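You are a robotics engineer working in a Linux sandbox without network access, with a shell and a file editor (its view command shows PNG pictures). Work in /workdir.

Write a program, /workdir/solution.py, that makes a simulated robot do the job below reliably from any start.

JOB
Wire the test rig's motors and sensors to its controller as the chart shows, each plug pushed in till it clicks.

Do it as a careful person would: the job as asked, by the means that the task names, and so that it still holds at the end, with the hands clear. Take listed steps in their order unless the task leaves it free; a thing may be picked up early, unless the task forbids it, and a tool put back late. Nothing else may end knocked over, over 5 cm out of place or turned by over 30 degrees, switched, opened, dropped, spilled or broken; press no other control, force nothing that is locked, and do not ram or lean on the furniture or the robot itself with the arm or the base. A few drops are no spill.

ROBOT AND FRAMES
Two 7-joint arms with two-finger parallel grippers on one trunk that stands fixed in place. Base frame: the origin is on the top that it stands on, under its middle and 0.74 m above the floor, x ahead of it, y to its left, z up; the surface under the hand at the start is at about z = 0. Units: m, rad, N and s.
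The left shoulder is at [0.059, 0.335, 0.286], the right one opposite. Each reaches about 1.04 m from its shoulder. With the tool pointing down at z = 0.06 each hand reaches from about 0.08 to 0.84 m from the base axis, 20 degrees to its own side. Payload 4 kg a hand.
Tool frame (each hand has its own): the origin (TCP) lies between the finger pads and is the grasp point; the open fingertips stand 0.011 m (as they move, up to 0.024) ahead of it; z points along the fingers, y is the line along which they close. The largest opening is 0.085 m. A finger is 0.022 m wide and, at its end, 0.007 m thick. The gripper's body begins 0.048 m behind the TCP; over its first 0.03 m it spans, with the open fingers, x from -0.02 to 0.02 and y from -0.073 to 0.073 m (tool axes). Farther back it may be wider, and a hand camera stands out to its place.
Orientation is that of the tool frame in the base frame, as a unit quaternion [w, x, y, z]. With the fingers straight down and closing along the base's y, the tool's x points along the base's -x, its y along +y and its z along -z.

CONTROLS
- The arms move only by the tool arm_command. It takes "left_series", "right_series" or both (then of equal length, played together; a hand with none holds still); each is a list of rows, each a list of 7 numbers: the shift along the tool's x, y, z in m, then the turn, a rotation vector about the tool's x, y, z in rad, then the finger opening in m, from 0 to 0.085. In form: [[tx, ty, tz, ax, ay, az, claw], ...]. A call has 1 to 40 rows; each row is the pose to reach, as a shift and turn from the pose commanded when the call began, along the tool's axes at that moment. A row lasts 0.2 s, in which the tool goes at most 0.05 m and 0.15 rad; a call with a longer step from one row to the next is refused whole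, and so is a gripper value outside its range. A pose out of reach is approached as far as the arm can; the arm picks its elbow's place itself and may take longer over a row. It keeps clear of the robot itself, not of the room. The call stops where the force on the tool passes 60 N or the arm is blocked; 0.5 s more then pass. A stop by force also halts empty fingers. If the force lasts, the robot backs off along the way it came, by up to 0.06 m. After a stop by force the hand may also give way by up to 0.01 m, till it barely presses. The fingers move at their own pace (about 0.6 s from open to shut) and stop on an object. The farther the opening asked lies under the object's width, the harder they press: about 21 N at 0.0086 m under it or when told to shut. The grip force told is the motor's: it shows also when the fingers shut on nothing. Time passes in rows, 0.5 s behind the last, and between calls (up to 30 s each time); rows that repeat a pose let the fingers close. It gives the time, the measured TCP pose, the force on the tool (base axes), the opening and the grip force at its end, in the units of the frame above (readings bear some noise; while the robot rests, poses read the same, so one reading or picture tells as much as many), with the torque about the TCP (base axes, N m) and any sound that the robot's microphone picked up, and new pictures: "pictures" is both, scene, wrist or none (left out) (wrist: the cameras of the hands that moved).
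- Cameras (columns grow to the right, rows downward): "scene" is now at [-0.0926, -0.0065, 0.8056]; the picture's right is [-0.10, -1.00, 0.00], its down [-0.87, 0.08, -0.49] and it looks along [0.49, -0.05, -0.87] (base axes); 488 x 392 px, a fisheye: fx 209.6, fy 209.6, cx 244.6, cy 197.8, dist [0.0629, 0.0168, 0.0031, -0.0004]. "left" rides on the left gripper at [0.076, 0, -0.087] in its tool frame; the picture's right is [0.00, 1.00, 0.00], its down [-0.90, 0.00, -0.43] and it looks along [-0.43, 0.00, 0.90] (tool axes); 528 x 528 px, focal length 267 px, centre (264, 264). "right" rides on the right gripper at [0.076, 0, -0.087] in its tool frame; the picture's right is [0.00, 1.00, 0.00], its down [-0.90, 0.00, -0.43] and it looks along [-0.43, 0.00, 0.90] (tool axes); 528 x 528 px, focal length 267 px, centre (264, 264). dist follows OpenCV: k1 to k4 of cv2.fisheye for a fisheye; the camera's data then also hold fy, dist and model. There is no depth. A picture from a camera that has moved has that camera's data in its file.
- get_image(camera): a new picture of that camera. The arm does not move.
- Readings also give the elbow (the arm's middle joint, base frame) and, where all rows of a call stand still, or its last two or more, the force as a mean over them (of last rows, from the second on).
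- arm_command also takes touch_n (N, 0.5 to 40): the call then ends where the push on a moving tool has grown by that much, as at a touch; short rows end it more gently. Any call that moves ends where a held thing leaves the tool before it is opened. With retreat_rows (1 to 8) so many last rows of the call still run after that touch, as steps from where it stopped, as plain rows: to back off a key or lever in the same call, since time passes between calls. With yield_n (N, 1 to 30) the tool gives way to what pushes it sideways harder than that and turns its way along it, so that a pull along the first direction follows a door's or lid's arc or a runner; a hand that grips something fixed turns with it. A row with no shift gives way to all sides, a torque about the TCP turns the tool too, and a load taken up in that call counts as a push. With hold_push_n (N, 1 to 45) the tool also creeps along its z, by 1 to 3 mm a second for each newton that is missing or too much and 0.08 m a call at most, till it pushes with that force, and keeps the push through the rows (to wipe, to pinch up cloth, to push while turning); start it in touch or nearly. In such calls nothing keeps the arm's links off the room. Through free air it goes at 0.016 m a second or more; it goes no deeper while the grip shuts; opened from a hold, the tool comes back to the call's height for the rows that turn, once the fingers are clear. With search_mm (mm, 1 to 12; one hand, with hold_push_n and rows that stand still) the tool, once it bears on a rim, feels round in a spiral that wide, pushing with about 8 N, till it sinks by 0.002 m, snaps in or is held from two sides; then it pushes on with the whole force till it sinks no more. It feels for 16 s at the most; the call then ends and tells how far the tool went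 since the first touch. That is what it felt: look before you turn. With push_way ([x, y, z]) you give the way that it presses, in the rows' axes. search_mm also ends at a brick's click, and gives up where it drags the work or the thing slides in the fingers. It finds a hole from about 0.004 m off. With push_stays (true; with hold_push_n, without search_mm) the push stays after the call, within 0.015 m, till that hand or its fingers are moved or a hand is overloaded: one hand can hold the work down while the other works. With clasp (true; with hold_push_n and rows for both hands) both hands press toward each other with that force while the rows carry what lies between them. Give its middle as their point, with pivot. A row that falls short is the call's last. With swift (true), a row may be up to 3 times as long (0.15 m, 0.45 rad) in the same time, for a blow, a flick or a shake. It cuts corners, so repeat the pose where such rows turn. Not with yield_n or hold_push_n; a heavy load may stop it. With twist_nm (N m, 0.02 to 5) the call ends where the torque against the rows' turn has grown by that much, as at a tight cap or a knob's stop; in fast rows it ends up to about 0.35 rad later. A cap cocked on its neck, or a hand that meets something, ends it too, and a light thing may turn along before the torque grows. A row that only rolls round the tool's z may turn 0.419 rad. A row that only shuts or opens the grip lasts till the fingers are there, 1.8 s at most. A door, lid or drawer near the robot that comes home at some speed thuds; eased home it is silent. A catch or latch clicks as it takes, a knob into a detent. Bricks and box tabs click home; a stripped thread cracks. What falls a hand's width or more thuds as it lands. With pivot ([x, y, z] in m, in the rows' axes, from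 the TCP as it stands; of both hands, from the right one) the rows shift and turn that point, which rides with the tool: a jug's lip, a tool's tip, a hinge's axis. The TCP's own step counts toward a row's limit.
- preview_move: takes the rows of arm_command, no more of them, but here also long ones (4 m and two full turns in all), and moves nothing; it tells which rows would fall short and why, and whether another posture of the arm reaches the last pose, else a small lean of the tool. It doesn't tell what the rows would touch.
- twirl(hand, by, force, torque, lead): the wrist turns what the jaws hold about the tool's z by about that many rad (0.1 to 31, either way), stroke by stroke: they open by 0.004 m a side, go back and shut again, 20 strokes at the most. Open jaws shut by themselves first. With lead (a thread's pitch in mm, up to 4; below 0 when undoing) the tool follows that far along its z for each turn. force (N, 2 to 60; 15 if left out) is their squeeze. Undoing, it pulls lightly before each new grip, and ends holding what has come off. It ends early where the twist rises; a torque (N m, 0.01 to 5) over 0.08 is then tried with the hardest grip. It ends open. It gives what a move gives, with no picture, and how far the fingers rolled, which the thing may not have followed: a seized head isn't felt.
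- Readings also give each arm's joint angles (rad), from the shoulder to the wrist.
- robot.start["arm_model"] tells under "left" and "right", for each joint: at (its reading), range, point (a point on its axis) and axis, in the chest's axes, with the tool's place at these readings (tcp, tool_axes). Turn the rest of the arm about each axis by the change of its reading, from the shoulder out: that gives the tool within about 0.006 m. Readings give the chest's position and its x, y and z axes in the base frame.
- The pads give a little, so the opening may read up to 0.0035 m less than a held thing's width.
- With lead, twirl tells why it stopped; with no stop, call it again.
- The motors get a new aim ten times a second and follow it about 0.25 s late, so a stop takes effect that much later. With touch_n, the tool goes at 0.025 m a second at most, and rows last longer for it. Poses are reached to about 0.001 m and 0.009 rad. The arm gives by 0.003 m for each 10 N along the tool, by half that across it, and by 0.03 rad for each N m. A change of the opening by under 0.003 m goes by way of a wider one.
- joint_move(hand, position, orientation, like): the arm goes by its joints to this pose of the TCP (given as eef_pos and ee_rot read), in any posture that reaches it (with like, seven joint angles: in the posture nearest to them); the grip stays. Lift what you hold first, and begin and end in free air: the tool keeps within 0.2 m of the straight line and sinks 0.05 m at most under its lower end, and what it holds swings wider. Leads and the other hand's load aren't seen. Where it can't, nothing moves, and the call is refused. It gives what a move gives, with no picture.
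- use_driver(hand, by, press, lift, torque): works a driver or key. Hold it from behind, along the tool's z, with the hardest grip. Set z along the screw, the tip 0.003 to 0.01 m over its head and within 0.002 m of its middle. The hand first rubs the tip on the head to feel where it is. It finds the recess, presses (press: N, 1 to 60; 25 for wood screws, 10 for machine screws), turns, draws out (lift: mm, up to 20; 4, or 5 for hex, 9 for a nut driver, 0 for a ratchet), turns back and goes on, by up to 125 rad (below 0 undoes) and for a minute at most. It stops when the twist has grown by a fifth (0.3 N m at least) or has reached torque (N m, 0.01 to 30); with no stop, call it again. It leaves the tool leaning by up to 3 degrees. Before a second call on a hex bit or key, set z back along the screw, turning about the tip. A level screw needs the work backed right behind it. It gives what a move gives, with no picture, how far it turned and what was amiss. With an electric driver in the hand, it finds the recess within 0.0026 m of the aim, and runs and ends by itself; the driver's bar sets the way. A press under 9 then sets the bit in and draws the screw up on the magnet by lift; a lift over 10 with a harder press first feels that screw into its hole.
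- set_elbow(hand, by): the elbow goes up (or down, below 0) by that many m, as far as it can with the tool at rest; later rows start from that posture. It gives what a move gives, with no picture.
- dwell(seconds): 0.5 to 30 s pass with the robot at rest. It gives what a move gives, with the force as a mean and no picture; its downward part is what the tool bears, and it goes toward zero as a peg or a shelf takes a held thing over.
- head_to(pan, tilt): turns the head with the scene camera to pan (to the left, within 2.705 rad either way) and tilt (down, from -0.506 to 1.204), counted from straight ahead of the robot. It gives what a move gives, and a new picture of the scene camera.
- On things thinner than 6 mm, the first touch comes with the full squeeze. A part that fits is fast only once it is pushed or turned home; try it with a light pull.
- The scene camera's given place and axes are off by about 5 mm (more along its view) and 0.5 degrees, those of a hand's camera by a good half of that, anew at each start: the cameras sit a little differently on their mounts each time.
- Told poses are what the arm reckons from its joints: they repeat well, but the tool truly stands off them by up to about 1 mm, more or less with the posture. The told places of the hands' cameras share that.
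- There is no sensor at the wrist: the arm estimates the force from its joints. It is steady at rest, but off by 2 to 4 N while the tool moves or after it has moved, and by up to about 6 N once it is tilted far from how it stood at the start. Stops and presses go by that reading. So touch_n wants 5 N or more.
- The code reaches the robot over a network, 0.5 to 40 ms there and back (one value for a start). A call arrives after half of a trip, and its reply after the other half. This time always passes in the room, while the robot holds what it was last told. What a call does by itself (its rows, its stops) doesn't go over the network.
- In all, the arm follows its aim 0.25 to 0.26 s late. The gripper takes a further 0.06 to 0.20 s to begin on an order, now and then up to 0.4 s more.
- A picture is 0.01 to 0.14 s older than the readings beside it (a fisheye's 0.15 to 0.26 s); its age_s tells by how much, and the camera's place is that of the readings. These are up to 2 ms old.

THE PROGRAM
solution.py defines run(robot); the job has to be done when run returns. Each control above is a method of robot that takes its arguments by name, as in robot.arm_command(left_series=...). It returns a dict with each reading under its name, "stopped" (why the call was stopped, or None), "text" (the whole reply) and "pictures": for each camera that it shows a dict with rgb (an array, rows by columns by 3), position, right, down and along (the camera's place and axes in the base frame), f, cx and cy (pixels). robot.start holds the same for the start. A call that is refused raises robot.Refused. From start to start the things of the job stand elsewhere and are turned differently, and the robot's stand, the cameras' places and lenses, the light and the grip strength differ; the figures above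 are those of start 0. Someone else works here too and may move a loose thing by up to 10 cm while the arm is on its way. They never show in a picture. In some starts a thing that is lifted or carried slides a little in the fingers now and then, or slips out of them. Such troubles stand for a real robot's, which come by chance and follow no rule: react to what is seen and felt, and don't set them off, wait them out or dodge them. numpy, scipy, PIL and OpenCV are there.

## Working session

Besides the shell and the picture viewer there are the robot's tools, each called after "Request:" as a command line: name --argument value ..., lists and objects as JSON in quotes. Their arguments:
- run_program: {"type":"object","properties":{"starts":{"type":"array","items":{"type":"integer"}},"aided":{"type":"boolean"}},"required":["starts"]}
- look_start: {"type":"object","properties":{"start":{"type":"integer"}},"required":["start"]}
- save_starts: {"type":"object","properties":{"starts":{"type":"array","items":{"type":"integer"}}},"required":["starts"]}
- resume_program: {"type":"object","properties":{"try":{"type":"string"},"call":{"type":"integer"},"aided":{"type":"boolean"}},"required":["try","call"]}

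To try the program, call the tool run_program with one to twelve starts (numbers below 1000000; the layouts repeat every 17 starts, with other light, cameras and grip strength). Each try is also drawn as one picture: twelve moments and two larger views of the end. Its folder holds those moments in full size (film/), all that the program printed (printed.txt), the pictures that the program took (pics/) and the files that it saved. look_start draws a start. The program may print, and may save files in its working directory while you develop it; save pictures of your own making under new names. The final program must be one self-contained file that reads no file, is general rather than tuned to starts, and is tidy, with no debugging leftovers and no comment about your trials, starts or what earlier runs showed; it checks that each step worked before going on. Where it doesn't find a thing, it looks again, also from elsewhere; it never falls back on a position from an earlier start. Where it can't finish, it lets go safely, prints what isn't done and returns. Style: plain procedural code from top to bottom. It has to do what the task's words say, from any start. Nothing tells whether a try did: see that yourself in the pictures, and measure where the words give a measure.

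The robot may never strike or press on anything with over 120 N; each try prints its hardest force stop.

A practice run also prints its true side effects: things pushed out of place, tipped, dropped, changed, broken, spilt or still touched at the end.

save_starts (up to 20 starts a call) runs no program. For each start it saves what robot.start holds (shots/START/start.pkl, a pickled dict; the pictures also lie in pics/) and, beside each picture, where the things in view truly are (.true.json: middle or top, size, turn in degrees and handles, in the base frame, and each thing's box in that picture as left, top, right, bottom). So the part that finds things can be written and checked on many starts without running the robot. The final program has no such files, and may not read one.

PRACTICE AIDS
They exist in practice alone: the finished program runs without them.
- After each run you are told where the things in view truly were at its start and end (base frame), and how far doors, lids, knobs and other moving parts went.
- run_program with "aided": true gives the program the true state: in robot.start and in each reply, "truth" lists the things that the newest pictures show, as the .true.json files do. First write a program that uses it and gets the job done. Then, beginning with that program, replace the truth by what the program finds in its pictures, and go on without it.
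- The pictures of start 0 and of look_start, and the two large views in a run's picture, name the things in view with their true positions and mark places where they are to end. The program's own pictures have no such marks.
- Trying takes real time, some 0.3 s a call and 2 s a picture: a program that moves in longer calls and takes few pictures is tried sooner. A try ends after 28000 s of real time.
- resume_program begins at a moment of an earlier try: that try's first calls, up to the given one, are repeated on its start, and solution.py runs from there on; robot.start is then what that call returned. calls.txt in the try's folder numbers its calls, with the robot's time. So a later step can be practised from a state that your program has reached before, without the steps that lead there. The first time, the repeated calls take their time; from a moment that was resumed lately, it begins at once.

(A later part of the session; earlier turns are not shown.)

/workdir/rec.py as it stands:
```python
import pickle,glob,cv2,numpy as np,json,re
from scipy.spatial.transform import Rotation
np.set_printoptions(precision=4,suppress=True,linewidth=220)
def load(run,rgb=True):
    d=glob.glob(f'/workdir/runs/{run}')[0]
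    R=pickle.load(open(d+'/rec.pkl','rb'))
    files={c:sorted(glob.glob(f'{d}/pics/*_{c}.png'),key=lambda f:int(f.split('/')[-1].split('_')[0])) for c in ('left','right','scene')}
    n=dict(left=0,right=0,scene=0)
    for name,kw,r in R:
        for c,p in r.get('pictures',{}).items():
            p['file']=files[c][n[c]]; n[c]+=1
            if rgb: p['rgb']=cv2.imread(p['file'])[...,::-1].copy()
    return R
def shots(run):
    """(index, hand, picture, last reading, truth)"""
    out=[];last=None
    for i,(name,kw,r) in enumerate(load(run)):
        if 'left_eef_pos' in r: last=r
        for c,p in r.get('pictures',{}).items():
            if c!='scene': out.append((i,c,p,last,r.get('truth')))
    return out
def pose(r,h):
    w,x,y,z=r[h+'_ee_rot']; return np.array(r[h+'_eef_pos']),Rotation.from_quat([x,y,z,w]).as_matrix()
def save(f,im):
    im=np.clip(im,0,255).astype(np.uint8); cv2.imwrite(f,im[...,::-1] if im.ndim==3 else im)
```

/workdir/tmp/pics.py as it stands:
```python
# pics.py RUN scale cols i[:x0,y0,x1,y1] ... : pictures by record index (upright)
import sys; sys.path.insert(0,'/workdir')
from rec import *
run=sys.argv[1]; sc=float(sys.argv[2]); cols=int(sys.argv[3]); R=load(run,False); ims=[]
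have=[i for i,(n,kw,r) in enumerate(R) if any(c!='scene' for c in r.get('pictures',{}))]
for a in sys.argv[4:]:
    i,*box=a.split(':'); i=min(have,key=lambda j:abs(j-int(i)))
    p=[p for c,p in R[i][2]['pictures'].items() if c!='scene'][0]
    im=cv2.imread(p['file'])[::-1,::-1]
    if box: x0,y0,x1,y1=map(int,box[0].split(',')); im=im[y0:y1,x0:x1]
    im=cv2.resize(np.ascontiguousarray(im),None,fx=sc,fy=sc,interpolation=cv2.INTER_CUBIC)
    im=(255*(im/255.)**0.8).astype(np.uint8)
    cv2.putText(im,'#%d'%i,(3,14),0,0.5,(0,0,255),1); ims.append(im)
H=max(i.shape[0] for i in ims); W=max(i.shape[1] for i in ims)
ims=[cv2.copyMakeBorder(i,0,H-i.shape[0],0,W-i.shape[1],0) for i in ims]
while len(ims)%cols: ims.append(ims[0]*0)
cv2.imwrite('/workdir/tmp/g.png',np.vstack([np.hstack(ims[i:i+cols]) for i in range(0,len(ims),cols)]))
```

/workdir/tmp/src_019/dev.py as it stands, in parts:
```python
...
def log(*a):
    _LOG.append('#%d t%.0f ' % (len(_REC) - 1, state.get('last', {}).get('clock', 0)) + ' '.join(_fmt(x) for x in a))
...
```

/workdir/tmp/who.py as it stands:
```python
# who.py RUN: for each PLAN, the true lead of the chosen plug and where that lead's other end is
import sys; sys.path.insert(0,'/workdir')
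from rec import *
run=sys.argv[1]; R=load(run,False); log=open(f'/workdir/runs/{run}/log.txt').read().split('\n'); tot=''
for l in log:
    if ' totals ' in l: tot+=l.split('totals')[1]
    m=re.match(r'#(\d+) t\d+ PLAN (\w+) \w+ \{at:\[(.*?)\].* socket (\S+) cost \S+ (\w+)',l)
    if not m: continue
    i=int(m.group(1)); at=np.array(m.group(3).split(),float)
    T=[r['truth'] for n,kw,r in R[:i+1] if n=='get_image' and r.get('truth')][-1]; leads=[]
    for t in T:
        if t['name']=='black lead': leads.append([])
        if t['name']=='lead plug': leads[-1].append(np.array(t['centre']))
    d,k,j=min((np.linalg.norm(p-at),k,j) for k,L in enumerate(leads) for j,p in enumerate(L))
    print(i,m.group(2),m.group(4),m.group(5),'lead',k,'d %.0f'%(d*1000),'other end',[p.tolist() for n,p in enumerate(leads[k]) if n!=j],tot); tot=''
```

View /workdir/tmp/g.png

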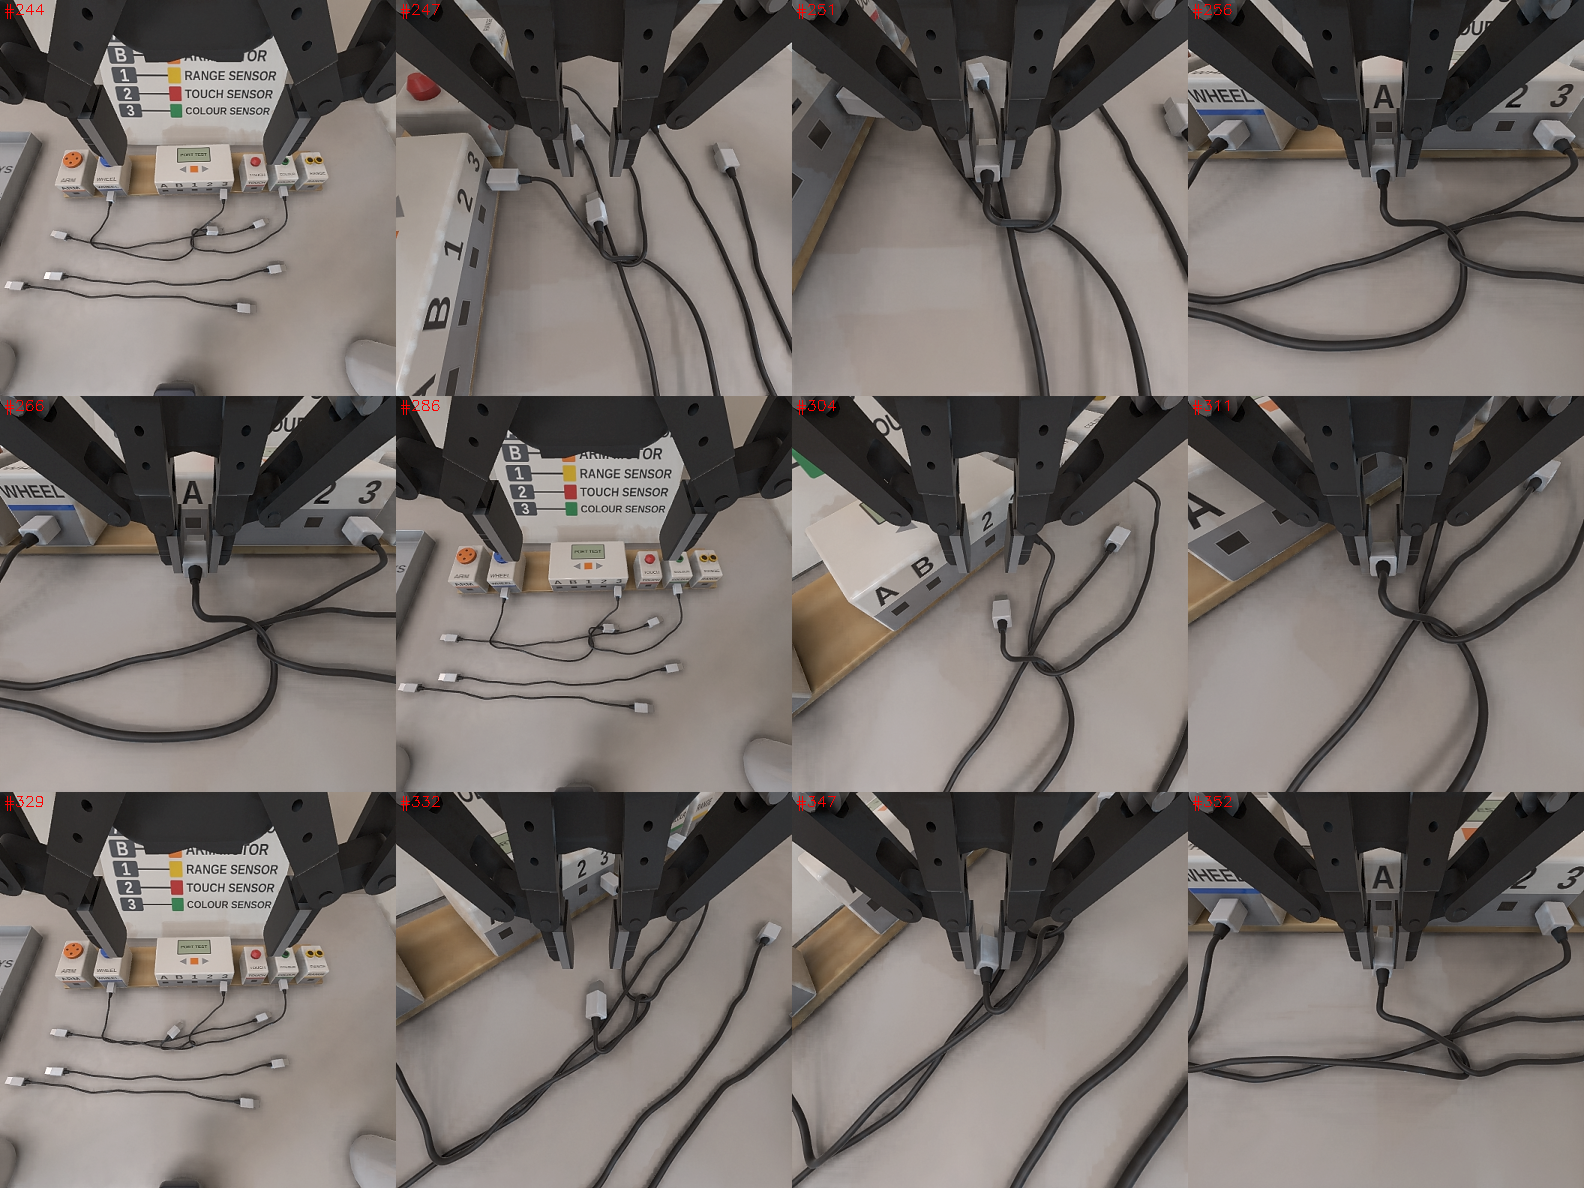

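```bash
cd /workdir && cat tmp/trk.py; python tmp/trk.py 021_start84 left 248-272; python tmp/pics.py 021_start84 3 3 251:180,130,340,290 256:180,130,340,290 266:180,130,340,290 120:180,130,340,290 131:180,130,340,290 96:180,130,340,290
```

```text
import sys; sys.path.insert(0,'/workdir')
from rec import *
R=load(sys.argv[1],False); h=sys.argv[2]
for rng in sys.argv[3:]:
    a,b=map(int,rng.split('-')); print()
    for i in range(a,b+1):
        n,kw,r=R[i]
        if h+'_eef_pos' not in r: continue
        p,A=pose(r,h); tip=p+0.0245*A[:,2]
        t=[x for x in r.get('truth') or [] if x['name']=='lead plug']
        t=min(t,key=lambda x:np.linalg.norm(np.array(x['centre'])-tip)) if t else {}
        print(i,tip,'roll %.2f'%np.arcsin(A[2,1]),r[h+'_finger_gap'],r[h+'_ft_force'],bool(r['stopped']),t.get('centre'),t.get('foot_top_z'),t.get('tilt'))

248 [ 0.3063 -0.0632  0.0224] roll 0.00 0.0231 [0.6, 0.0, 1.0] False [0.306, -0.063, 0.012] [-0.003, 0.027] 74
249 [ 0.3062 -0.0649  0.0049] roll 0.00 0.0237 [2.2, -2.0, 4.5] False [0.307, -0.064, 0.011] [-0.003, 0.025] 78
250 [ 0.3066 -0.0639  0.0054] roll 0.00 0.0156 [2.4, -2.4, 3.7] False [0.306, -0.063, 0.011] [-0.001, 0.023] 76
253 [ 0.306  -0.0493  0.0686] roll 0.00 0.0152 [0.9, 0.5, -0.1] False [0.306, -0.049, 0.074] [0.062, 0.087] 76
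254 [0.3451 0.0419 0.0311] roll 0.00 0.0152 [-0.6, -0.7, -0.2] False [0.342, 0.042, 0.036] [0.029, 0.043] 90
255 [0.3451 0.042  0.0313] roll 0.00 0.0152 [-0.4, -0.6, -0.1] False [0.342, 0.042, 0.036] [0.029, 0.043] 90
257 [0.3675 0.0429 0.0318] roll 0.00 0.0152 [0.0, 0.5, -1.2] False [0.365, 0.043, 0.037] [0.03, 0.044] 91
258 [0.3774 0.0429 0.031 ] roll -0.00 0.0152 [-5.3, 0.3, 0.3] False [0.375, 0.043, 0.036] [0.029, 0.043] 90
259 [0.3822 0.0426 0.031 ] roll -0.00 0.0152 [-5.6, -0.2, 0.0] False [0.38, 0.043, 0.036] [0.029, 0.043] 90
260 [0.3828 0.0445 0.0311] roll 0.01 0.0152 [-0.5, 3.1, 0.7] True [0.38, 0.044, 0.036] [0.029, 0.043] 89
261 [0.3828 0.0445 0.0311] roll 0.01 0.0152 [0.3, 3.4, 0.2] False [0.38, 0.044, 0.036] [0.029, 0.043] 89
262 [0.3832 0.0458 0.0315] roll -0.00 0.0152 [-0.6, 2.3, -0.4] True [0.381, 0.045, 0.037] [0.029, 0.044] 88
263 [0.3845 0.0457 0.0314] roll -0.00 0.0152 [3.1, 1.0, -2.4] False [0.382, 0.045, 0.037] [0.029, 0.044] 88
264 [0.3464 0.0425 0.0315] roll 0.00 0.0152 [0.5, 0.1, 1.1] False [0.344, 0.042, 0.037] [0.03, 0.043] 90
265 [0.3465 0.0423 0.0315] roll 0.00 0.0152 [0.4, 0.1, 0.9] False [0.344, 0.042, 0.037] [0.03, 0.043] 90
267 [0.3702 0.0456 0.0311] roll 0.00 0.0152 [0.4, 0.2, -0.1] False [0.368, 0.045, 0.036] [0.029, 0.043] 90
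268 [0.3712 0.0447 0.0324] roll -0.01 0.0152 [0.9, 0.2, 0.5] False [0.369, 0.044, 0.038] [0.031, 0.044] 90
269 [0.3705 0.0443 0.0308] roll -0.00 0.0152 [0.6, 0.0, 0.2] False [0.368, 0.044, 0.036] [0.029, 0.043] 90
270 [0.3703 0.045  0.0318] roll 0.00 0.0152 [1.4, 0.6, 0.9] False [0.368, 0.045, 0.037] [0.03, 0.044] 91
271 [0.3796 0.0453 0.0313] roll -0.00 0.0152 [-1.1, 0.4, 0.0] False [0.377, 0.045, 0.036] [0.029, 0.043] 89
272 [0.3853 0.0455 0.0311] roll -0.00 0.0148 [-4.7, 1.1, 2.2] False [0.383, 0.045, 0.036] [0.029, 0.043] 89
```

View /workdir/tmp/g.png

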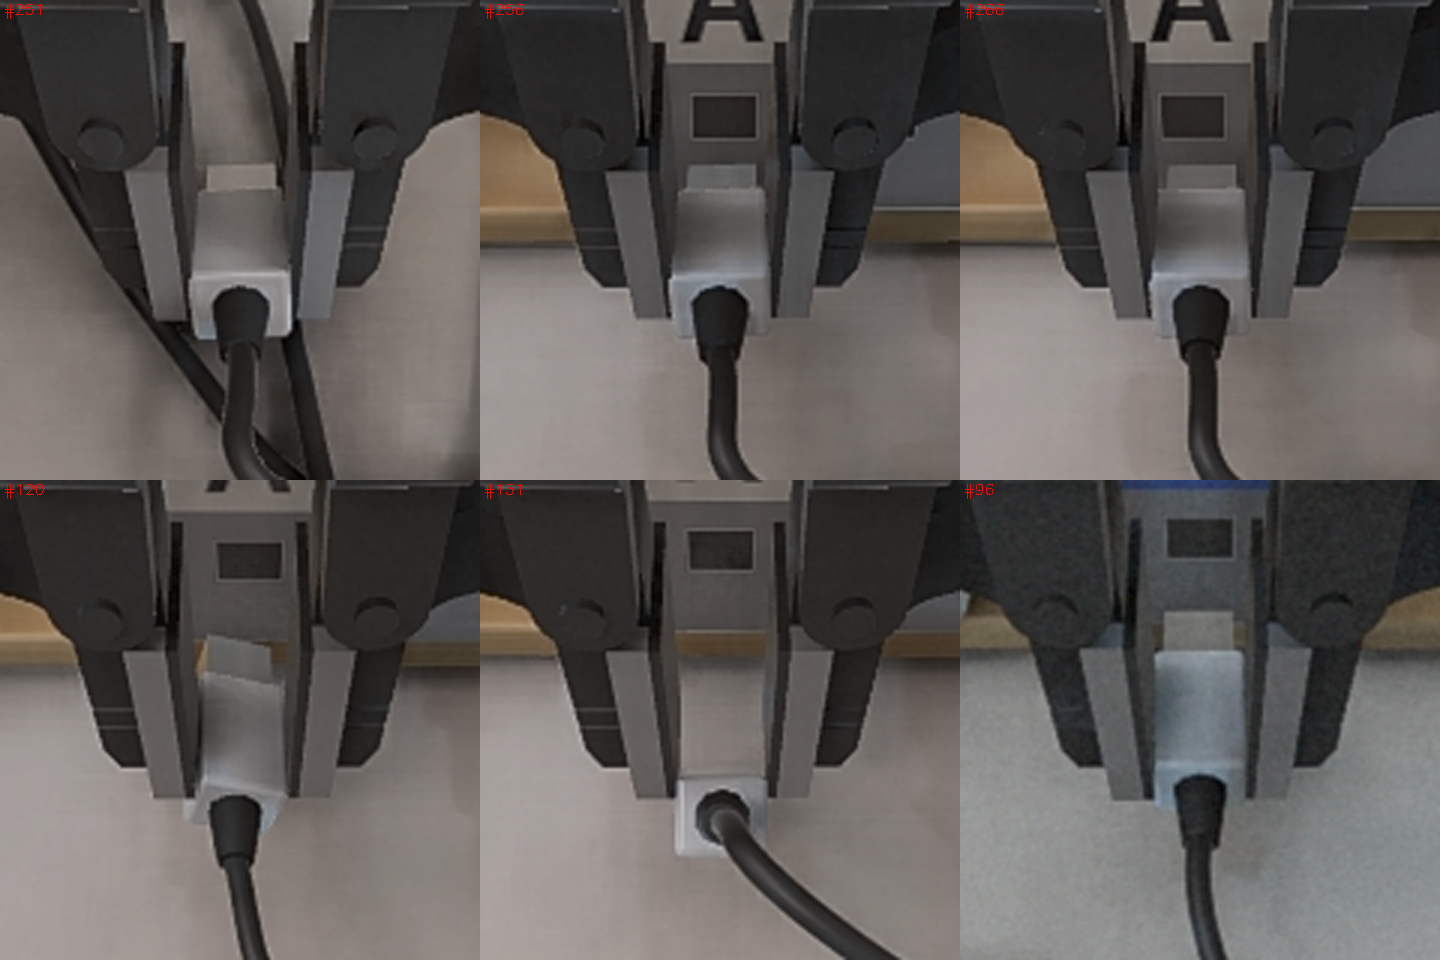

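```bash
cd /workdir && cat > tmp/pushes.py <<'E'
# all push sequences that were not a plain first-press click
import re,glob,sys,collections
cnt=collections.Counter()
for f in sorted(glob.glob('/workdir/runs/0*_start*/log.txt')):
    run=f.split('/')[-2]
    if int(run[:3])<int(sys.argv[1]): continue
    seq=[]; 
    for l in open(f):
        p=l.split()
        if len(p)<3 or not p[1].startswith('t'): continue
        if p[2]=='PLAN': seq=[]; at=p[0]
        elif p[2]=='gap' and len(p)>4: seq.append('g%.1f/z%.1f'%(float(p[3])*1000,float(p[5])*1000))
        elif p[2]=='gap': seq.append('G%.1f'%(float(p[3])*1000))
        elif p[2]=='hold': seq.append('f(%.1f,%.2f,%.1f)'%tuple(map(float,p[4:7])))
        elif p[2]=='entry': seq.append('e%s%.1f'%(p[3][0],float(p[4])))
        elif p[2]=='search': seq.append('s%.1f'%float(p[3]))
        elif p[2]=='press': seq.append('p%.1f%s'%(float(p[5]),p[6][0]))
        elif p[2]=='second': seq.append('||')
        elif p[2]=='END':
            n=sum(s[0] in 'sp' for s in seq)
            cnt[(min(n,4),p[3])]+=1
            if n>2 or (p[3]=='False' and n): print(run[:3],run[9:],at,' '.join(seq),p[3])
print(cnt)
E
python tmp/pushes.py 15
```

```text
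015 0 #167 g16.1/z4.9 f(0.8,0.02,3.3) G16.1 f(0.2,0.00,3.6) eF11.5 s5.2 p3.7F s0.9 True
015 10 #92 g14.8/z5.2 f(0.0,0.00,3.3) G15.2 f(0.2,0.04,3.3) eT11.7 s3.9 p3.0F s-0.1 True
015 10 #184 g15.9/z4.8 f(0.4,0.02,3.0) G15.9 f(0.0,0.02,3.2) eT10.2 p2.8F s1.9 p1.5F s-0.5 True
015 11 #30 g16.1/z5.4 f(-0.2,0.00,3.1) G15.2 f(0.0,0.00,3.5) eF11.9 s5.9 p4.8F s1.1 True
015 14 #97 g16.0/z6.4 f(0.8,0.00,3.6) G16.0 f(-0.2,0.02,3.6) eF13.0 s5.8 p4.1F s2.1 p-0.4T True
015 14 #190 g15.3/z5.8 f(1.4,0.02,4.1) G14.8 f(-0.6,-0.02,4.0) eF12.2 s4.0 p3.3F s-0.4 True
015 2 #55 g16.3/z6.6 f(0.8,0.00,3.6) G15.5 f(-0.6,0.00,3.7) eF10.8 s5.5 p4.0F s1.1 True
015 2 #81 g15.9/z6.5 f(-0.8,0.04,2.8) G15.9 f(0.0,0.00,3.4) eT11.4 s5.1 p1.4F s-1.0 True
015 4 #191 g16.0/z5.3 f(0.0,0.00,3.6) G15.6 f(-0.4,0.00,3.6) eF10.0 s4.2 p0.6F s-0.1 True
015 7 #67 g16.1/z5.5 f(0.6,0.02,3.6) G16.1 f(0.2,0.02,3.7) eT11.0 s4.9 p4.5F s-2.6 p-2.5F s-4.2 True
015 8 #103 g15.6/z4.7 f(1.4,0.02,3.4) G15.6 f(0.2,0.02,3.6) eT12.6 s5.4 p4.0F s0.1 True
015 8 #240 g14.9/z5.1 f(0.4,0.00,3.4) G15.1 f(0.2,0.00,3.6) eF8.8 s2.8 p1.8F s0.2 True
016 20 #44 g15.6/z4.4 f(-0.2,0.04,3.8) G15.6 f(0.0,0.00,3.8) eT11.3 s4.8 p3.3F s1.8 True
016 20 #217 g15.0/z4.9 f(1.2,0.36,3.1) g15.0/z6.5 f(2.4,0.28,3.4) G15.3 f(-0.2,-0.02,3.7) eT8.1 p1.5F s0.3 p0.4F s-0.8 p-2.3F False
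016 21 #287 g15.6/z8.4 f(0.0,0.02,3.5) G15.6 f(-0.4,-0.02,3.5) eT10.6 s2.2 p2.1F s1.3 True
016 22 #127 g16.1/z8.4 f(1.8,0.00,3.7) G16.1 f(-0.2,-0.02,3.8) eT11.2 s3.5 p2.4F s-0.5 True
016 22 #195 g15.0/z4.3 f(2.0,0.00,3.4) G15.0 f(-0.4,0.00,4.0) eT10.9 s3.3 p2.5F s-0.7 True
016 22 #259 g15.0/z4.1 f(0.8,0.00,3.2) G15.0 f(0.0,0.02,3.7) eF10.2 s2.8 p2.0F s0.4 True
016 24 #67 g16.0/z5.6 f(0.8,0.02,3.5) G15.6 f(0.4,0.00,3.6) eT11.2 s5.5 p4.5F s1.0 True
016 26 #246 g16.5/z4.7 f(0.6,0.02,3.4) G16.0 f(0.8,0.00,3.5) eF12.6 s5.4 p4.6F s3.1 p1.9T True
016 27 #222 g15.9/z5.7 f(0.0,0.02,3.5) G15.9 f(-0.8,-0.02,3.6) eF10.0 s3.5 p0.9F s-0.3 True
016 29 #169 g15.1/z4.2 f(0.2,0.02,3.9) G15.1 f(-0.8,-0.02,3.6) eT9.4 p8.7F s2.8 p-2.1T True
016 30 #140 g15.1/z5.0 f(-0.2,0.02,3.6) G14.9 f(0.8,0.00,3.6) eF13.4 s4.8 p3.6F s-0.7 True
017 26 #44 g16.0/z4.5 f(-0.2,0.02,3.2) G16.0 f(1.0,0.02,3.6) eT11.8 s1.6 p1.5F s-1.0 True
018 26 #120 g16.0/z4.2 f(1.0,0.02,3.5) G16.0 f(0.6,0.02,3.5) eF12.7 s5.0 p2.8F s2.2 True
018 34 #88 g15.9/z6.0 f(0.4,0.02,3.2) G15.9 f(-0.2,0.02,3.5) eT11.5 s4.7 p4.2F s1.2 True
019 37 #563 g15.2/z4.6 f(0.0,0.02,3.7) G15.2 f(0.0,-0.02,3.7) eF11.3 s3.7 p3.3F s-2.1 True
019 37 #588 g15.2/z5.7 f(2.4,0.12,3.8) G14.8 f(1.0,0.02,3.8) eF11.6 s4.1 p2.0F s-1.1 p-1.0F s-3.9 p-3.6F || f(1.4,0.04,3.8) eF9.7 s1.2 p0.3F s-3.3 True
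019 38 #188 g16.1/z5.5 f(1.2,0.00,3.8) G15.6 f(0.0,0.00,3.9) eF9.5 s4.1 p0.3F s-0.7 True
019 38 #322 g15.1/z5.3 f(2.4,-0.14,3.4) G14.8 f(-0.8,-0.10,3.1) eT7.6 p-0.0F s-5.7 p-3.6F s-10.4 p1.1F || f(-0.4,-0.02,3.0) eT7.3 p-1.0F s-8.6 True
019 38 #376 g16.1/z6.4 f(0.6,0.02,3.6) G16.1 f(-0.2,0.00,3.8) eT10.6 s1.6 p1.5F s-2.8 True
019 41 #48 g16.1/z8.4 f(0.4,0.02,3.0) G16.1 f(1.4,0.02,3.2) eF15.3 s8.7 p4.9F s2.5 True
019 41 #283 g15.6/z6.8 f(-0.6,0.10,3.4) g15.6/z6.6 f(0.0,0.12,3.6) G15.6 f(0.4,0.00,4.1) eF11.3 s2.8 p2.2F s1.4 True
019 44 #129 g16.1/z6.3 f(0.0,0.02,3.4) G16.1 f(0.0,0.00,3.8) eF11.2 s4.6 p3.1F s-0.4 True
019 47 #30 g16.0/z5.4 f(0.2,0.02,3.4) G15.6 f(-0.4,0.00,3.5) eF12.7 s4.2 p2.8F s-0.6 True
019 47 #216 g15.2/z5.2 f(1.4,0.00,3.4) G14.8 f(-0.6,0.00,3.8) eT8.5 p2.6F s2.3 p-0.3T True
019 49 #94 g16.1/z5.2 f(0.2,0.02,3.4) G16.1 f(0.2,0.02,3.5) eF11.5 s5.6 p3.9F s1.0 True
020 43 #30 g15.9/z5.5 f(1.0,0.04,3.4) G15.9 f(0.4,0.00,3.7) eF11.1 s4.4 p3.3F s-0.2 True
020 46 #66 g16.0/z5.6 f(0.8,0.04,3.6) G16.0 f(0.0,0.02,3.8) eF12.9 s4.2 p2.7F s-0.6 True
020 53 #81 g16.0/z8.0 f(0.6,0.02,3.3) G16.0 f(0.0,0.00,3.7) eF12.1 s4.3 p1.0F s-0.3 True
020 54 #30 g15.6/z4.9 f(0.4,0.00,3.6) G15.6 f(0.2,0.04,3.7) eT10.7 s4.1 p2.3F s1.3 True
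020 54 #141 g15.1/z4.7 f(1.0,0.00,3.9) G14.9 f(-0.2,0.00,4.0) eF11.9 s1.9 p1.6F s-0.9 True
020 54 #178 g15.6/z4.8 f(1.8,0.04,4.2) G15.1 f(-0.2,0.00,3.8) eT10.8 s4.3 p4.0F s3.4 p1.4F s0.8 True
020 54 #365 g15.1/z5.1 f(1.8,-0.04,3.8) G15.1 f(-0.4,-0.04,3.8) eF11.7 s4.4 p2.3F s-1.5 p-5.8T True
020 55 #99 g15.2/z4.5 f(0.2,0.02,4.1) G15.2 f(-0.2,0.00,3.8) eT13.0 s5.1 p4.1F s1.3 True
020 55 #437 g14.8/z6.8 f(0.2,0.08,4.0) g15.2/z5.8 f(0.2,0.10,3.9) G15.2 f(0.0,0.00,3.8) eF11.5 s4.2 p3.2F s0.8 True
020 60 #271 g15.2/z4.7 f(-0.2,0.00,4.0) G15.2 f(0.2,0.02,4.0) eF13.0 s4.1 p3.2F s0.0 True
020 62 #283 g15.1/z4.8 f(2.8,0.00,4.0) G14.9 f(0.8,0.00,4.0) eT9.8 p7.0F s0.1 p-2.9T True
020 64 #29 g15.6/z5.3 f(0.4,0.02,3.8) G15.6 f(0.0,0.02,3.7) eF13.1 s4.8 p3.6F s0.2 True
020 64 #302 g15.2/z5.7 f(5.6,0.08,3.9) G15.2 f(0.0,0.00,4.1) eT7.3 p7.0F s-0.4 p-1.3F s-4.9 True
020 65 #170 g15.8/z5.4 f(-0.2,0.02,3.3) G15.8 f(-0.8,0.02,3.5) eF12.3 s4.0 p0.7F s-0.0 True
020 65 #196 g14.8/z4.0 f(-0.4,0.02,3.9) G15.1 f(-0.2,0.00,3.9) eT11.8 s2.7 p2.2F s-0.9 True
020 65 #245 g15.1/z4.5 f(0.2,0.00,3.6) G15.1 f(0.4,0.02,4.1) eF11.9 s3.0 p2.5F s1.3 True
020 67 #30 g15.2/z5.5 f(0.2,0.00,3.9) G15.2 f(0.0,0.02,3.9) eT11.7 s4.3 p3.2F s-0.4 True
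020 67 #81 g15.2/z5.3 f(0.4,0.00,4.1) G15.2 f(-0.6,-0.08,3.6) eF9.0 s2.2 p2.0F s-1.2 True
021 68 #401 g16.0/z5.9 f(0.6,0.02,3.0) G16.0 f(-0.6,0.00,3.3) eT9.7 p3.7F s-4.3 p-3.9F s-7.6 True
021 71 #30 g15.7/z4.2 f(-0.2,0.02,3.5) G15.2 f(0.4,0.02,3.7) eF14.1 s6.9 p4.6F s1.8 True
021 71 #283 g19.5/z4.3 g16.0/z6.6 f(1.0,0.04,3.8) G15.2 f(-0.2,0.00,4.2) eT10.9 s11.0 || f(-0.4,0.00,4.1) eT8.2 p-1.5F s-2.3 True
021 72 #447 g15.2/z7.9 f(-0.4,0.02,4.0) G15.2 f(0.4,0.00,4.1) eT10.6 s3.6 p3.3F s1.8 True
021 75 #67 g16.0/z5.0 f(0.0,0.06,3.6) G15.7 f(-0.4,0.00,3.6) eF13.8 s5.6 p4.1F s0.6 True
021 75 #336 g15.7/z7.0 f(1.0,0.06,3.3) G15.7 f(0.0,0.00,3.9) eT9.9 p3.4F s2.5 p0.7F s-0.0 True
021 76 #30 g15.5/z4.7 f(-0.6,0.04,3.9) G15.5 f(0.4,-0.02,3.8) eT10.6 s1.3 p1.3F s-7.0 True
021 81 #360 g15.1/z6.1 f(4.4,0.28,3.3) G15.1 f(0.2,0.00,3.7) eT9.7 p3.9F s-1.6 p-1.3F s-3.7 p-4.2F || f(-2.6,-0.18,3.2) eT6.7 p4.8F s-2.4 p0.4F s-3.1 p-3.5F False
021 84 #108 g15.6/z7.9 f(1.0,0.00,3.6) G16.0 f(-0.4,0.00,3.2) eF13.1 s2.2 p2.1F s-4.8 p-3.5F s-6.4 p-3.0F || f(0.2,0.02,3.8) eT6.7 p1.4F s-4.6 p-2.9F s-6.7 p-1.9F False
021 84 #245 g15.6/z5.4 f(1.6,0.26,3.7) G15.2 f(0.0,0.00,3.8) eT7.5 p2.6F s1.7 p1.7F s0.7 p-0.5F || f(0.8,0.00,3.6) eT8.4 p2.6F s2.0 p2.0F s1.2 p-0.7F False
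021 84 #330 g20.0/z4.8 g15.6/z8.3 f(1.8,-0.02,3.0) G13.7 f(-0.8,-0.04,3.5) eT10.2 p3.1F s3.5 p-2.2F s-2.4 p-2.4F || f(-2.0,-0.04,3.6) eT8.4 p5.9F s6.4 p-1.5F s-2.1 p-2.2F False
021 84 #432 g15.2/z5.3 f(9.0,0.00,1.9) G15.2 f(-3.0,0.06,3.2) eT6.3 p2.0F s-10.1 p-2.7F s-13.1 p-2.6F || f(-3.8,0.02,3.5) eT6.4 p2.2F s-7.8 p-3.0F s-8.4 p-3.0F False
021 84 #472 g20.0/z4.6 g14.4/z8.3 f(3.6,-0.08,3.2) G13.7 f(-1.4,-0.04,3.2) eT9.9 p4.4F s5.3 p-3.9F s-5.1 p-2.6F || f(-2.8,0.00,3.1) eT8.0 p7.5F s7.9 p3.2F s3.7 p2.7F False
021 85 #420 g16.4/z5.2 f(0.4,0.00,3.5) G16.0 f(-0.4,0.00,3.5) eT10.3 p1.9F s-3.2 p-3.1F s-4.7 p-4.5F || f(-0.8,0.00,3.6) eT7.7 p2.2F s-0.7 True
Counter({(1, 'True'): 425, (2, 'True'): 68, (3, 'True'): 50, (0, 'False'): 14, (4, 'True'): 12, (4, 'False'): 7})
```

```bash
cd /workdir && python tmp/lg.py 021_start81 200 900 | cut -c1-330; python tmp/who.py 021_start81 | cut -c1-90
```

```text
#203 insert right [.208 .111] 1.62 p .08 r . s -.002 c .357 T | tot [10.6 15.3] .66 . | cl .348 | p.74T | ok
#230 insert right [.169 .203] 1.87 p .08 r . s .264 c 7.1 T | p.87T | ok
#256 shift left [.308 -.123] -1.75 by:boot p .08 r . s .031 c 1.50 T [.203 -.108] -2.21 | tot [] 1.34 . | cl none
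#262 shift left [.306 -.124] -1.75 by:boot p .08 r . s .031 c 2.29 T [.201 -.11] -2.20 | tot [] 1.35 . | cl none
#268 insert left [.306 -.124] -1.75 p .08 r . s .031 c 2.90 T | tot [] 1.35 . | cl 1.40
#274 shift left [.306 -.125] -1.72 by:boot p .08 r . s .031 c 3.1 T [.201 -.11] -2.19 | tot [] 1.29 . | cl .4 | gap 0.0083 tips 0.0063 | carry stopped [.27 -.078 .057] .004 [3.1 -3.5 -.8]
#290 shift left [.292 -.121] -1.36 by:boot p .08 r . s .031 c 2.14 T [.307 -.061] -1.48 | tot [] 1.21 . | cl .4 | gap 0.0083 tips 0.0051
#314 insert left [.296 -.082] -1.19 p .08 r . s .031 c .61 T | tot [] .82 . | cl 1.40 | gap 0.0133 tips 0.0051 | righting 1 T | cl .286 | gap 0.0083 tips 0.0040
#341 insert left [.261 -.006] .196 p .08 r . s .031 c .4 T | tot [] 12.0 . | cl .4 | gap 0.0191 tips 0.0068 | righting -1 F | cl .4
#360 insert left [.258 -.005] .136 p .08 r . s .031 c 1.20 T | tot [] 12.0 . | cl .4 | fit 4.4 .28 3.3 | p3.9F | s-1.60 | p-1.30F | s-3.7 | p-4.2F | second push | fit -2.60 -.18 3.2 | p4.8F | s-2.42 | p.374F | s-3.1 | p-3.5F | FAIL
#416 shift left [.3 -.098] -1.31 by:boot p .08 r . s .031 c .94 F [.316 -.053] -1.47 | board [.79 15.8] 1.82 | 0/1 | 0/1 | 0/1 | 0/1 | cl none
#422 shift left [.319 -.005] -.71 by:boot p .08 r . s .031 c 1.09 T [.199 .025] -1.98 | tot [] 7.3 . | cl none
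#434 shift left [.301 -.098] -1.31 by:boot p .08 r . s .031 c 1.74 F [.316 -.053] -1.46 | 0/1 | 0/1 | 0/1 | 0/1 | cl none
#454 shift right [.247 .062 .002] -.89 by:cable p . r . s .031 c 1.35 T [.24 .072] -.79 | 0/1 | 0/1 | tot [] 11.4 . | gap 0.0029 tips 0.0015 | carry stopped [.229 .091 .043] .003 [6.5 -.7 -1.50]
#475 insert left [.322 -.005] -2.96 p .08 r . s .031 c 2.67 T | tot [] 12.0 . | no reach shift right [.322 -.005] yaw:-2.96 sure:.48 by:boot} .08 .1 r..(row 1: joint 5, 7 at its end (1 is at the shoulde | no reach shift right [.322 -.005] yaw:-2.96 sure:.48 by:boot} . .1 rig..(row 1: joint 5, 7 at its end (1 is at the shoulde | 
#482 shift right [.244 .062 .002] -.81 by:cable p . r . s .031 c 2.02 T [.245 .086] -.88 | tot [] 4.3 . | gap 0.0032 tips 0.0006 | carry stopped [.233 .088 .043] .003 [6.2 -.6 .5]
#498 shift right [.248 .018 .002] .471 by:cable p . r . s .031 c 1.18 T [.292 .132] 1.44 | tot [] 12.0 . | gap 0.0029 tips 0.0005 | carry stopped [.24 .008 .029] .003 [2.90 .3 -.9]
#517 shift left [.321 -.002] -.71 by:boot p .08 r . s .031 c 2.04 T [.201 .028] -1.93 | tot [] 11.7 . | cl none
#528 insert left [.319 -.006] -2.88 p .08 r . s .031 c 3.6 T | tot [] 12.0 . | no reach shift right [.319 -.006] yaw:-2.88 sure:.457 by:boot} .08 .1 ..(row 1: joint 5, 7 at its end (1 is at the shoulde | no reach shift left [.319 -.006] yaw:-2.88 sure:.457 by:boot} .08 .1 l..(row 5: joint 5, 7 at its end (1 is at the shoulde | n
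#548 shift right [.316 -.003] 2.11 by:boot p .08 r . s .031 c 2.73 T [.316 .043] 2.73 | 0/1 | 0/1 | tot [] 12.0 . | cl none
#558 shift right [.317 -.] 2.17 by:boot p .08 r -.1 s .031 c 3.6 T [.287 .135] 2.32 | 0/1 | 0/1 | tot [] 12.0 . | cl none
#566 shift right [.248 .021 .002] .465 by:cable p . r . s .031 c 2.02 T [.291 .132] 1.41 | 0/1 | tot [] 12.0 . | gap 0.0032 tips 0.0013 | carry stopped [.243 .012 .029] .003 [5.1 -.1 -.9]
#588 shift left [.314 -.101] -1.40 by:boot p .08 r . s .031 c 2.87 F [.314 -.056] -1.50 | 0/1 | 0/1 | 0/1 | 0/1 | cl none
#599 shift right [.316 -.002] 2.13 by:boot p .08 r -.1 s .031 c 4.4 T [.286 .133] 2.32 | 0/1 | 0/1 | tot [] 12.0 . | cl none
#612 shift left [.315 -.102] -1.34 by:boot p .08 r . s .031 c 2.83 F [.315 -.057] -1.50 | 0/1 | 0/1 | 0/1 | 0/1 | cl none
#633 shift left [.32 .112 .002] -1.93 by:cable p . r . s .031 c 3.2 F [.313 -.055] -1.57 | 0/1 | 0/1 | 0/1 | 0/1 | gap 0.0025 tips 0.0003
#648 shift left [.321 .106 .002] -1.86 by:cable p . r . s .031 c 2.91 T [.317 .13] -1.57 | tot [] 5.3 . | gap 0.0022 tips 0.0010
29 insert -0.2018 True lead 4 d 3 other end [[0.325, 0.213, 0.007]] 
52 insert -0.0679 True lead 4 d 4 other end [[0.387, -0.178, 0.036]]  [22.6177 22.6177] 0.
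77 insert 0.1840 True lead 2 d 1 other end [[0.291, -0.13, 0.007]] 
101 insert 0.0645 True lead 2 d 3 other end [[0.382, 0.207, 0.036]]  [16.5164 22.5265] 0.8
127 insert -0.1361 True lead 3 d 1 other end [[0.243, 0.22, 0.007]] 
153 insert -0.0350 True lead 3 d 5 other end [[0.387, -0.112, 0.036]]  [22.7465 22.7465] 0
176 insert -0.2674 True lead 0 d 2 other end [[0.215, 0.179, 0.007]] 
203 insert -0.0016 True lead 0 d 3 other end [[0.388, -0.243, 0.036]]  [10.6105 15.3432] 0
230 insert 0.2642 True lead 1 d 1 other end [[0.298, -0.208, 0.008]] 
256 shift 0.0313 True lead 1 d 9 other end [[0.381, 0.287, 0.036]]  [] 1.3441 0.0000
262 shift 0.0313 True lead 1 d 9 other end [[0.381, 0.287, 0.036]]  [] 1.3485 0.0000
268 insert 0.0313 True lead 1 d 9 other end [[0.381, 0.287, 0.036]]  [] 1.3490 0.0000
274 shift 0.0313 True lead 1 d 9 other end [[0.381, 0.287, 0.036]]  [] 1.2929 0.0000
290 shift 0.0313 True lead 1 d 5 other end [[0.38, 0.286, 0.036]]  [] 1.2088 0.0000
314 insert 0.0313 True lead 1 d 6 other end [[0.38, 0.287, 0.036]]  [] 0.8181 0.0000
341 insert 0.0313 True lead 1 d 16 other end [[0.38, 0.287, 0.036]]  [] 12.0000 0.0000
360 insert 0.0313 True lead 1 d 12 other end [[0.38, 0.287, 0.036]]  [] 12.0000 0.0000
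416 shift 0.0313 False lead 1 d 98 other end [[0.402, 0.293, 0.036]] 
422 shift 0.0313 True lead 1 d 18 other end [[0.402, 0.293, 0.036]]  [] 7.3397 0.0000
434 shift 0.0313 False lead 1 d 98 other end [[0.402, 0.293, 0.036]] 
454 shift 0.0313 True lead 1 d 97 other end [[0.402, 0.293, 0.036]]  [] 11.4447 0.0000
475 insert 0.0313 True lead 1 d 18 other end [[0.402, 0.293, 0.036]]  [] 12.0000 0.0000
482 shift 0.0313 True lead 1 d 100 other end [[0.402, 0.293, 0.036]]  [] 4.2524 0.0000
498 shift 0.0313 True lead 1 d 75 other end [[0.402, 0.293, 0.036]]  [] 12.0000 0.0000
517 shift 0.0313 True lead 1 d 18 other end [[0.402, 0.293, 0.036]]  [] 11.7340 0.0000
528 insert 0.0313 True lead 1 d 18 other end [[0.402, 0.293, 0.036]]  [] 12.0000 0.0000
548 shift 0.0313 True lead 1 d 18 other end [[0.402, 0.293, 0.036]]  [] 12.0000 0.0000
558 shift 0.0313 True lead 1 d 18 other end [[0.402, 0.293, 0.036]]  [] 12.0000 0.0000
566 shift 0.0313 True lead 1 d 75 other end [[0.402, 0.293, 0.036]]  [] 12.0000 0.0000
588 shift 0.0313 False lead 3 d 85 other end [[0.393, -0.002, 0.035]] 
599 shift 0.0313 True lead 1 d 18 other end [[0.402, 0.293, 0.036]]  [] 12.0000 0.0000
612 shift 0.0313 False lead 3 d 84 other end [[0.393, -0.002, 0.035]] 
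633 shift 0.0313 False lead 2 d 87 other end [[0.401, 0.214, 0.036]] 
648 shift 0.0313 True lead 2 d 86 other end [[0.401, 0.214, 0.036]]  [] 5.3445 0.0000
```

```bash
cd /workdir && python tmp/pics.py 021_start81 0.75 4 28 229 255 258 289 313 340 343 364 371 415 424
```

```text
(no output)
```

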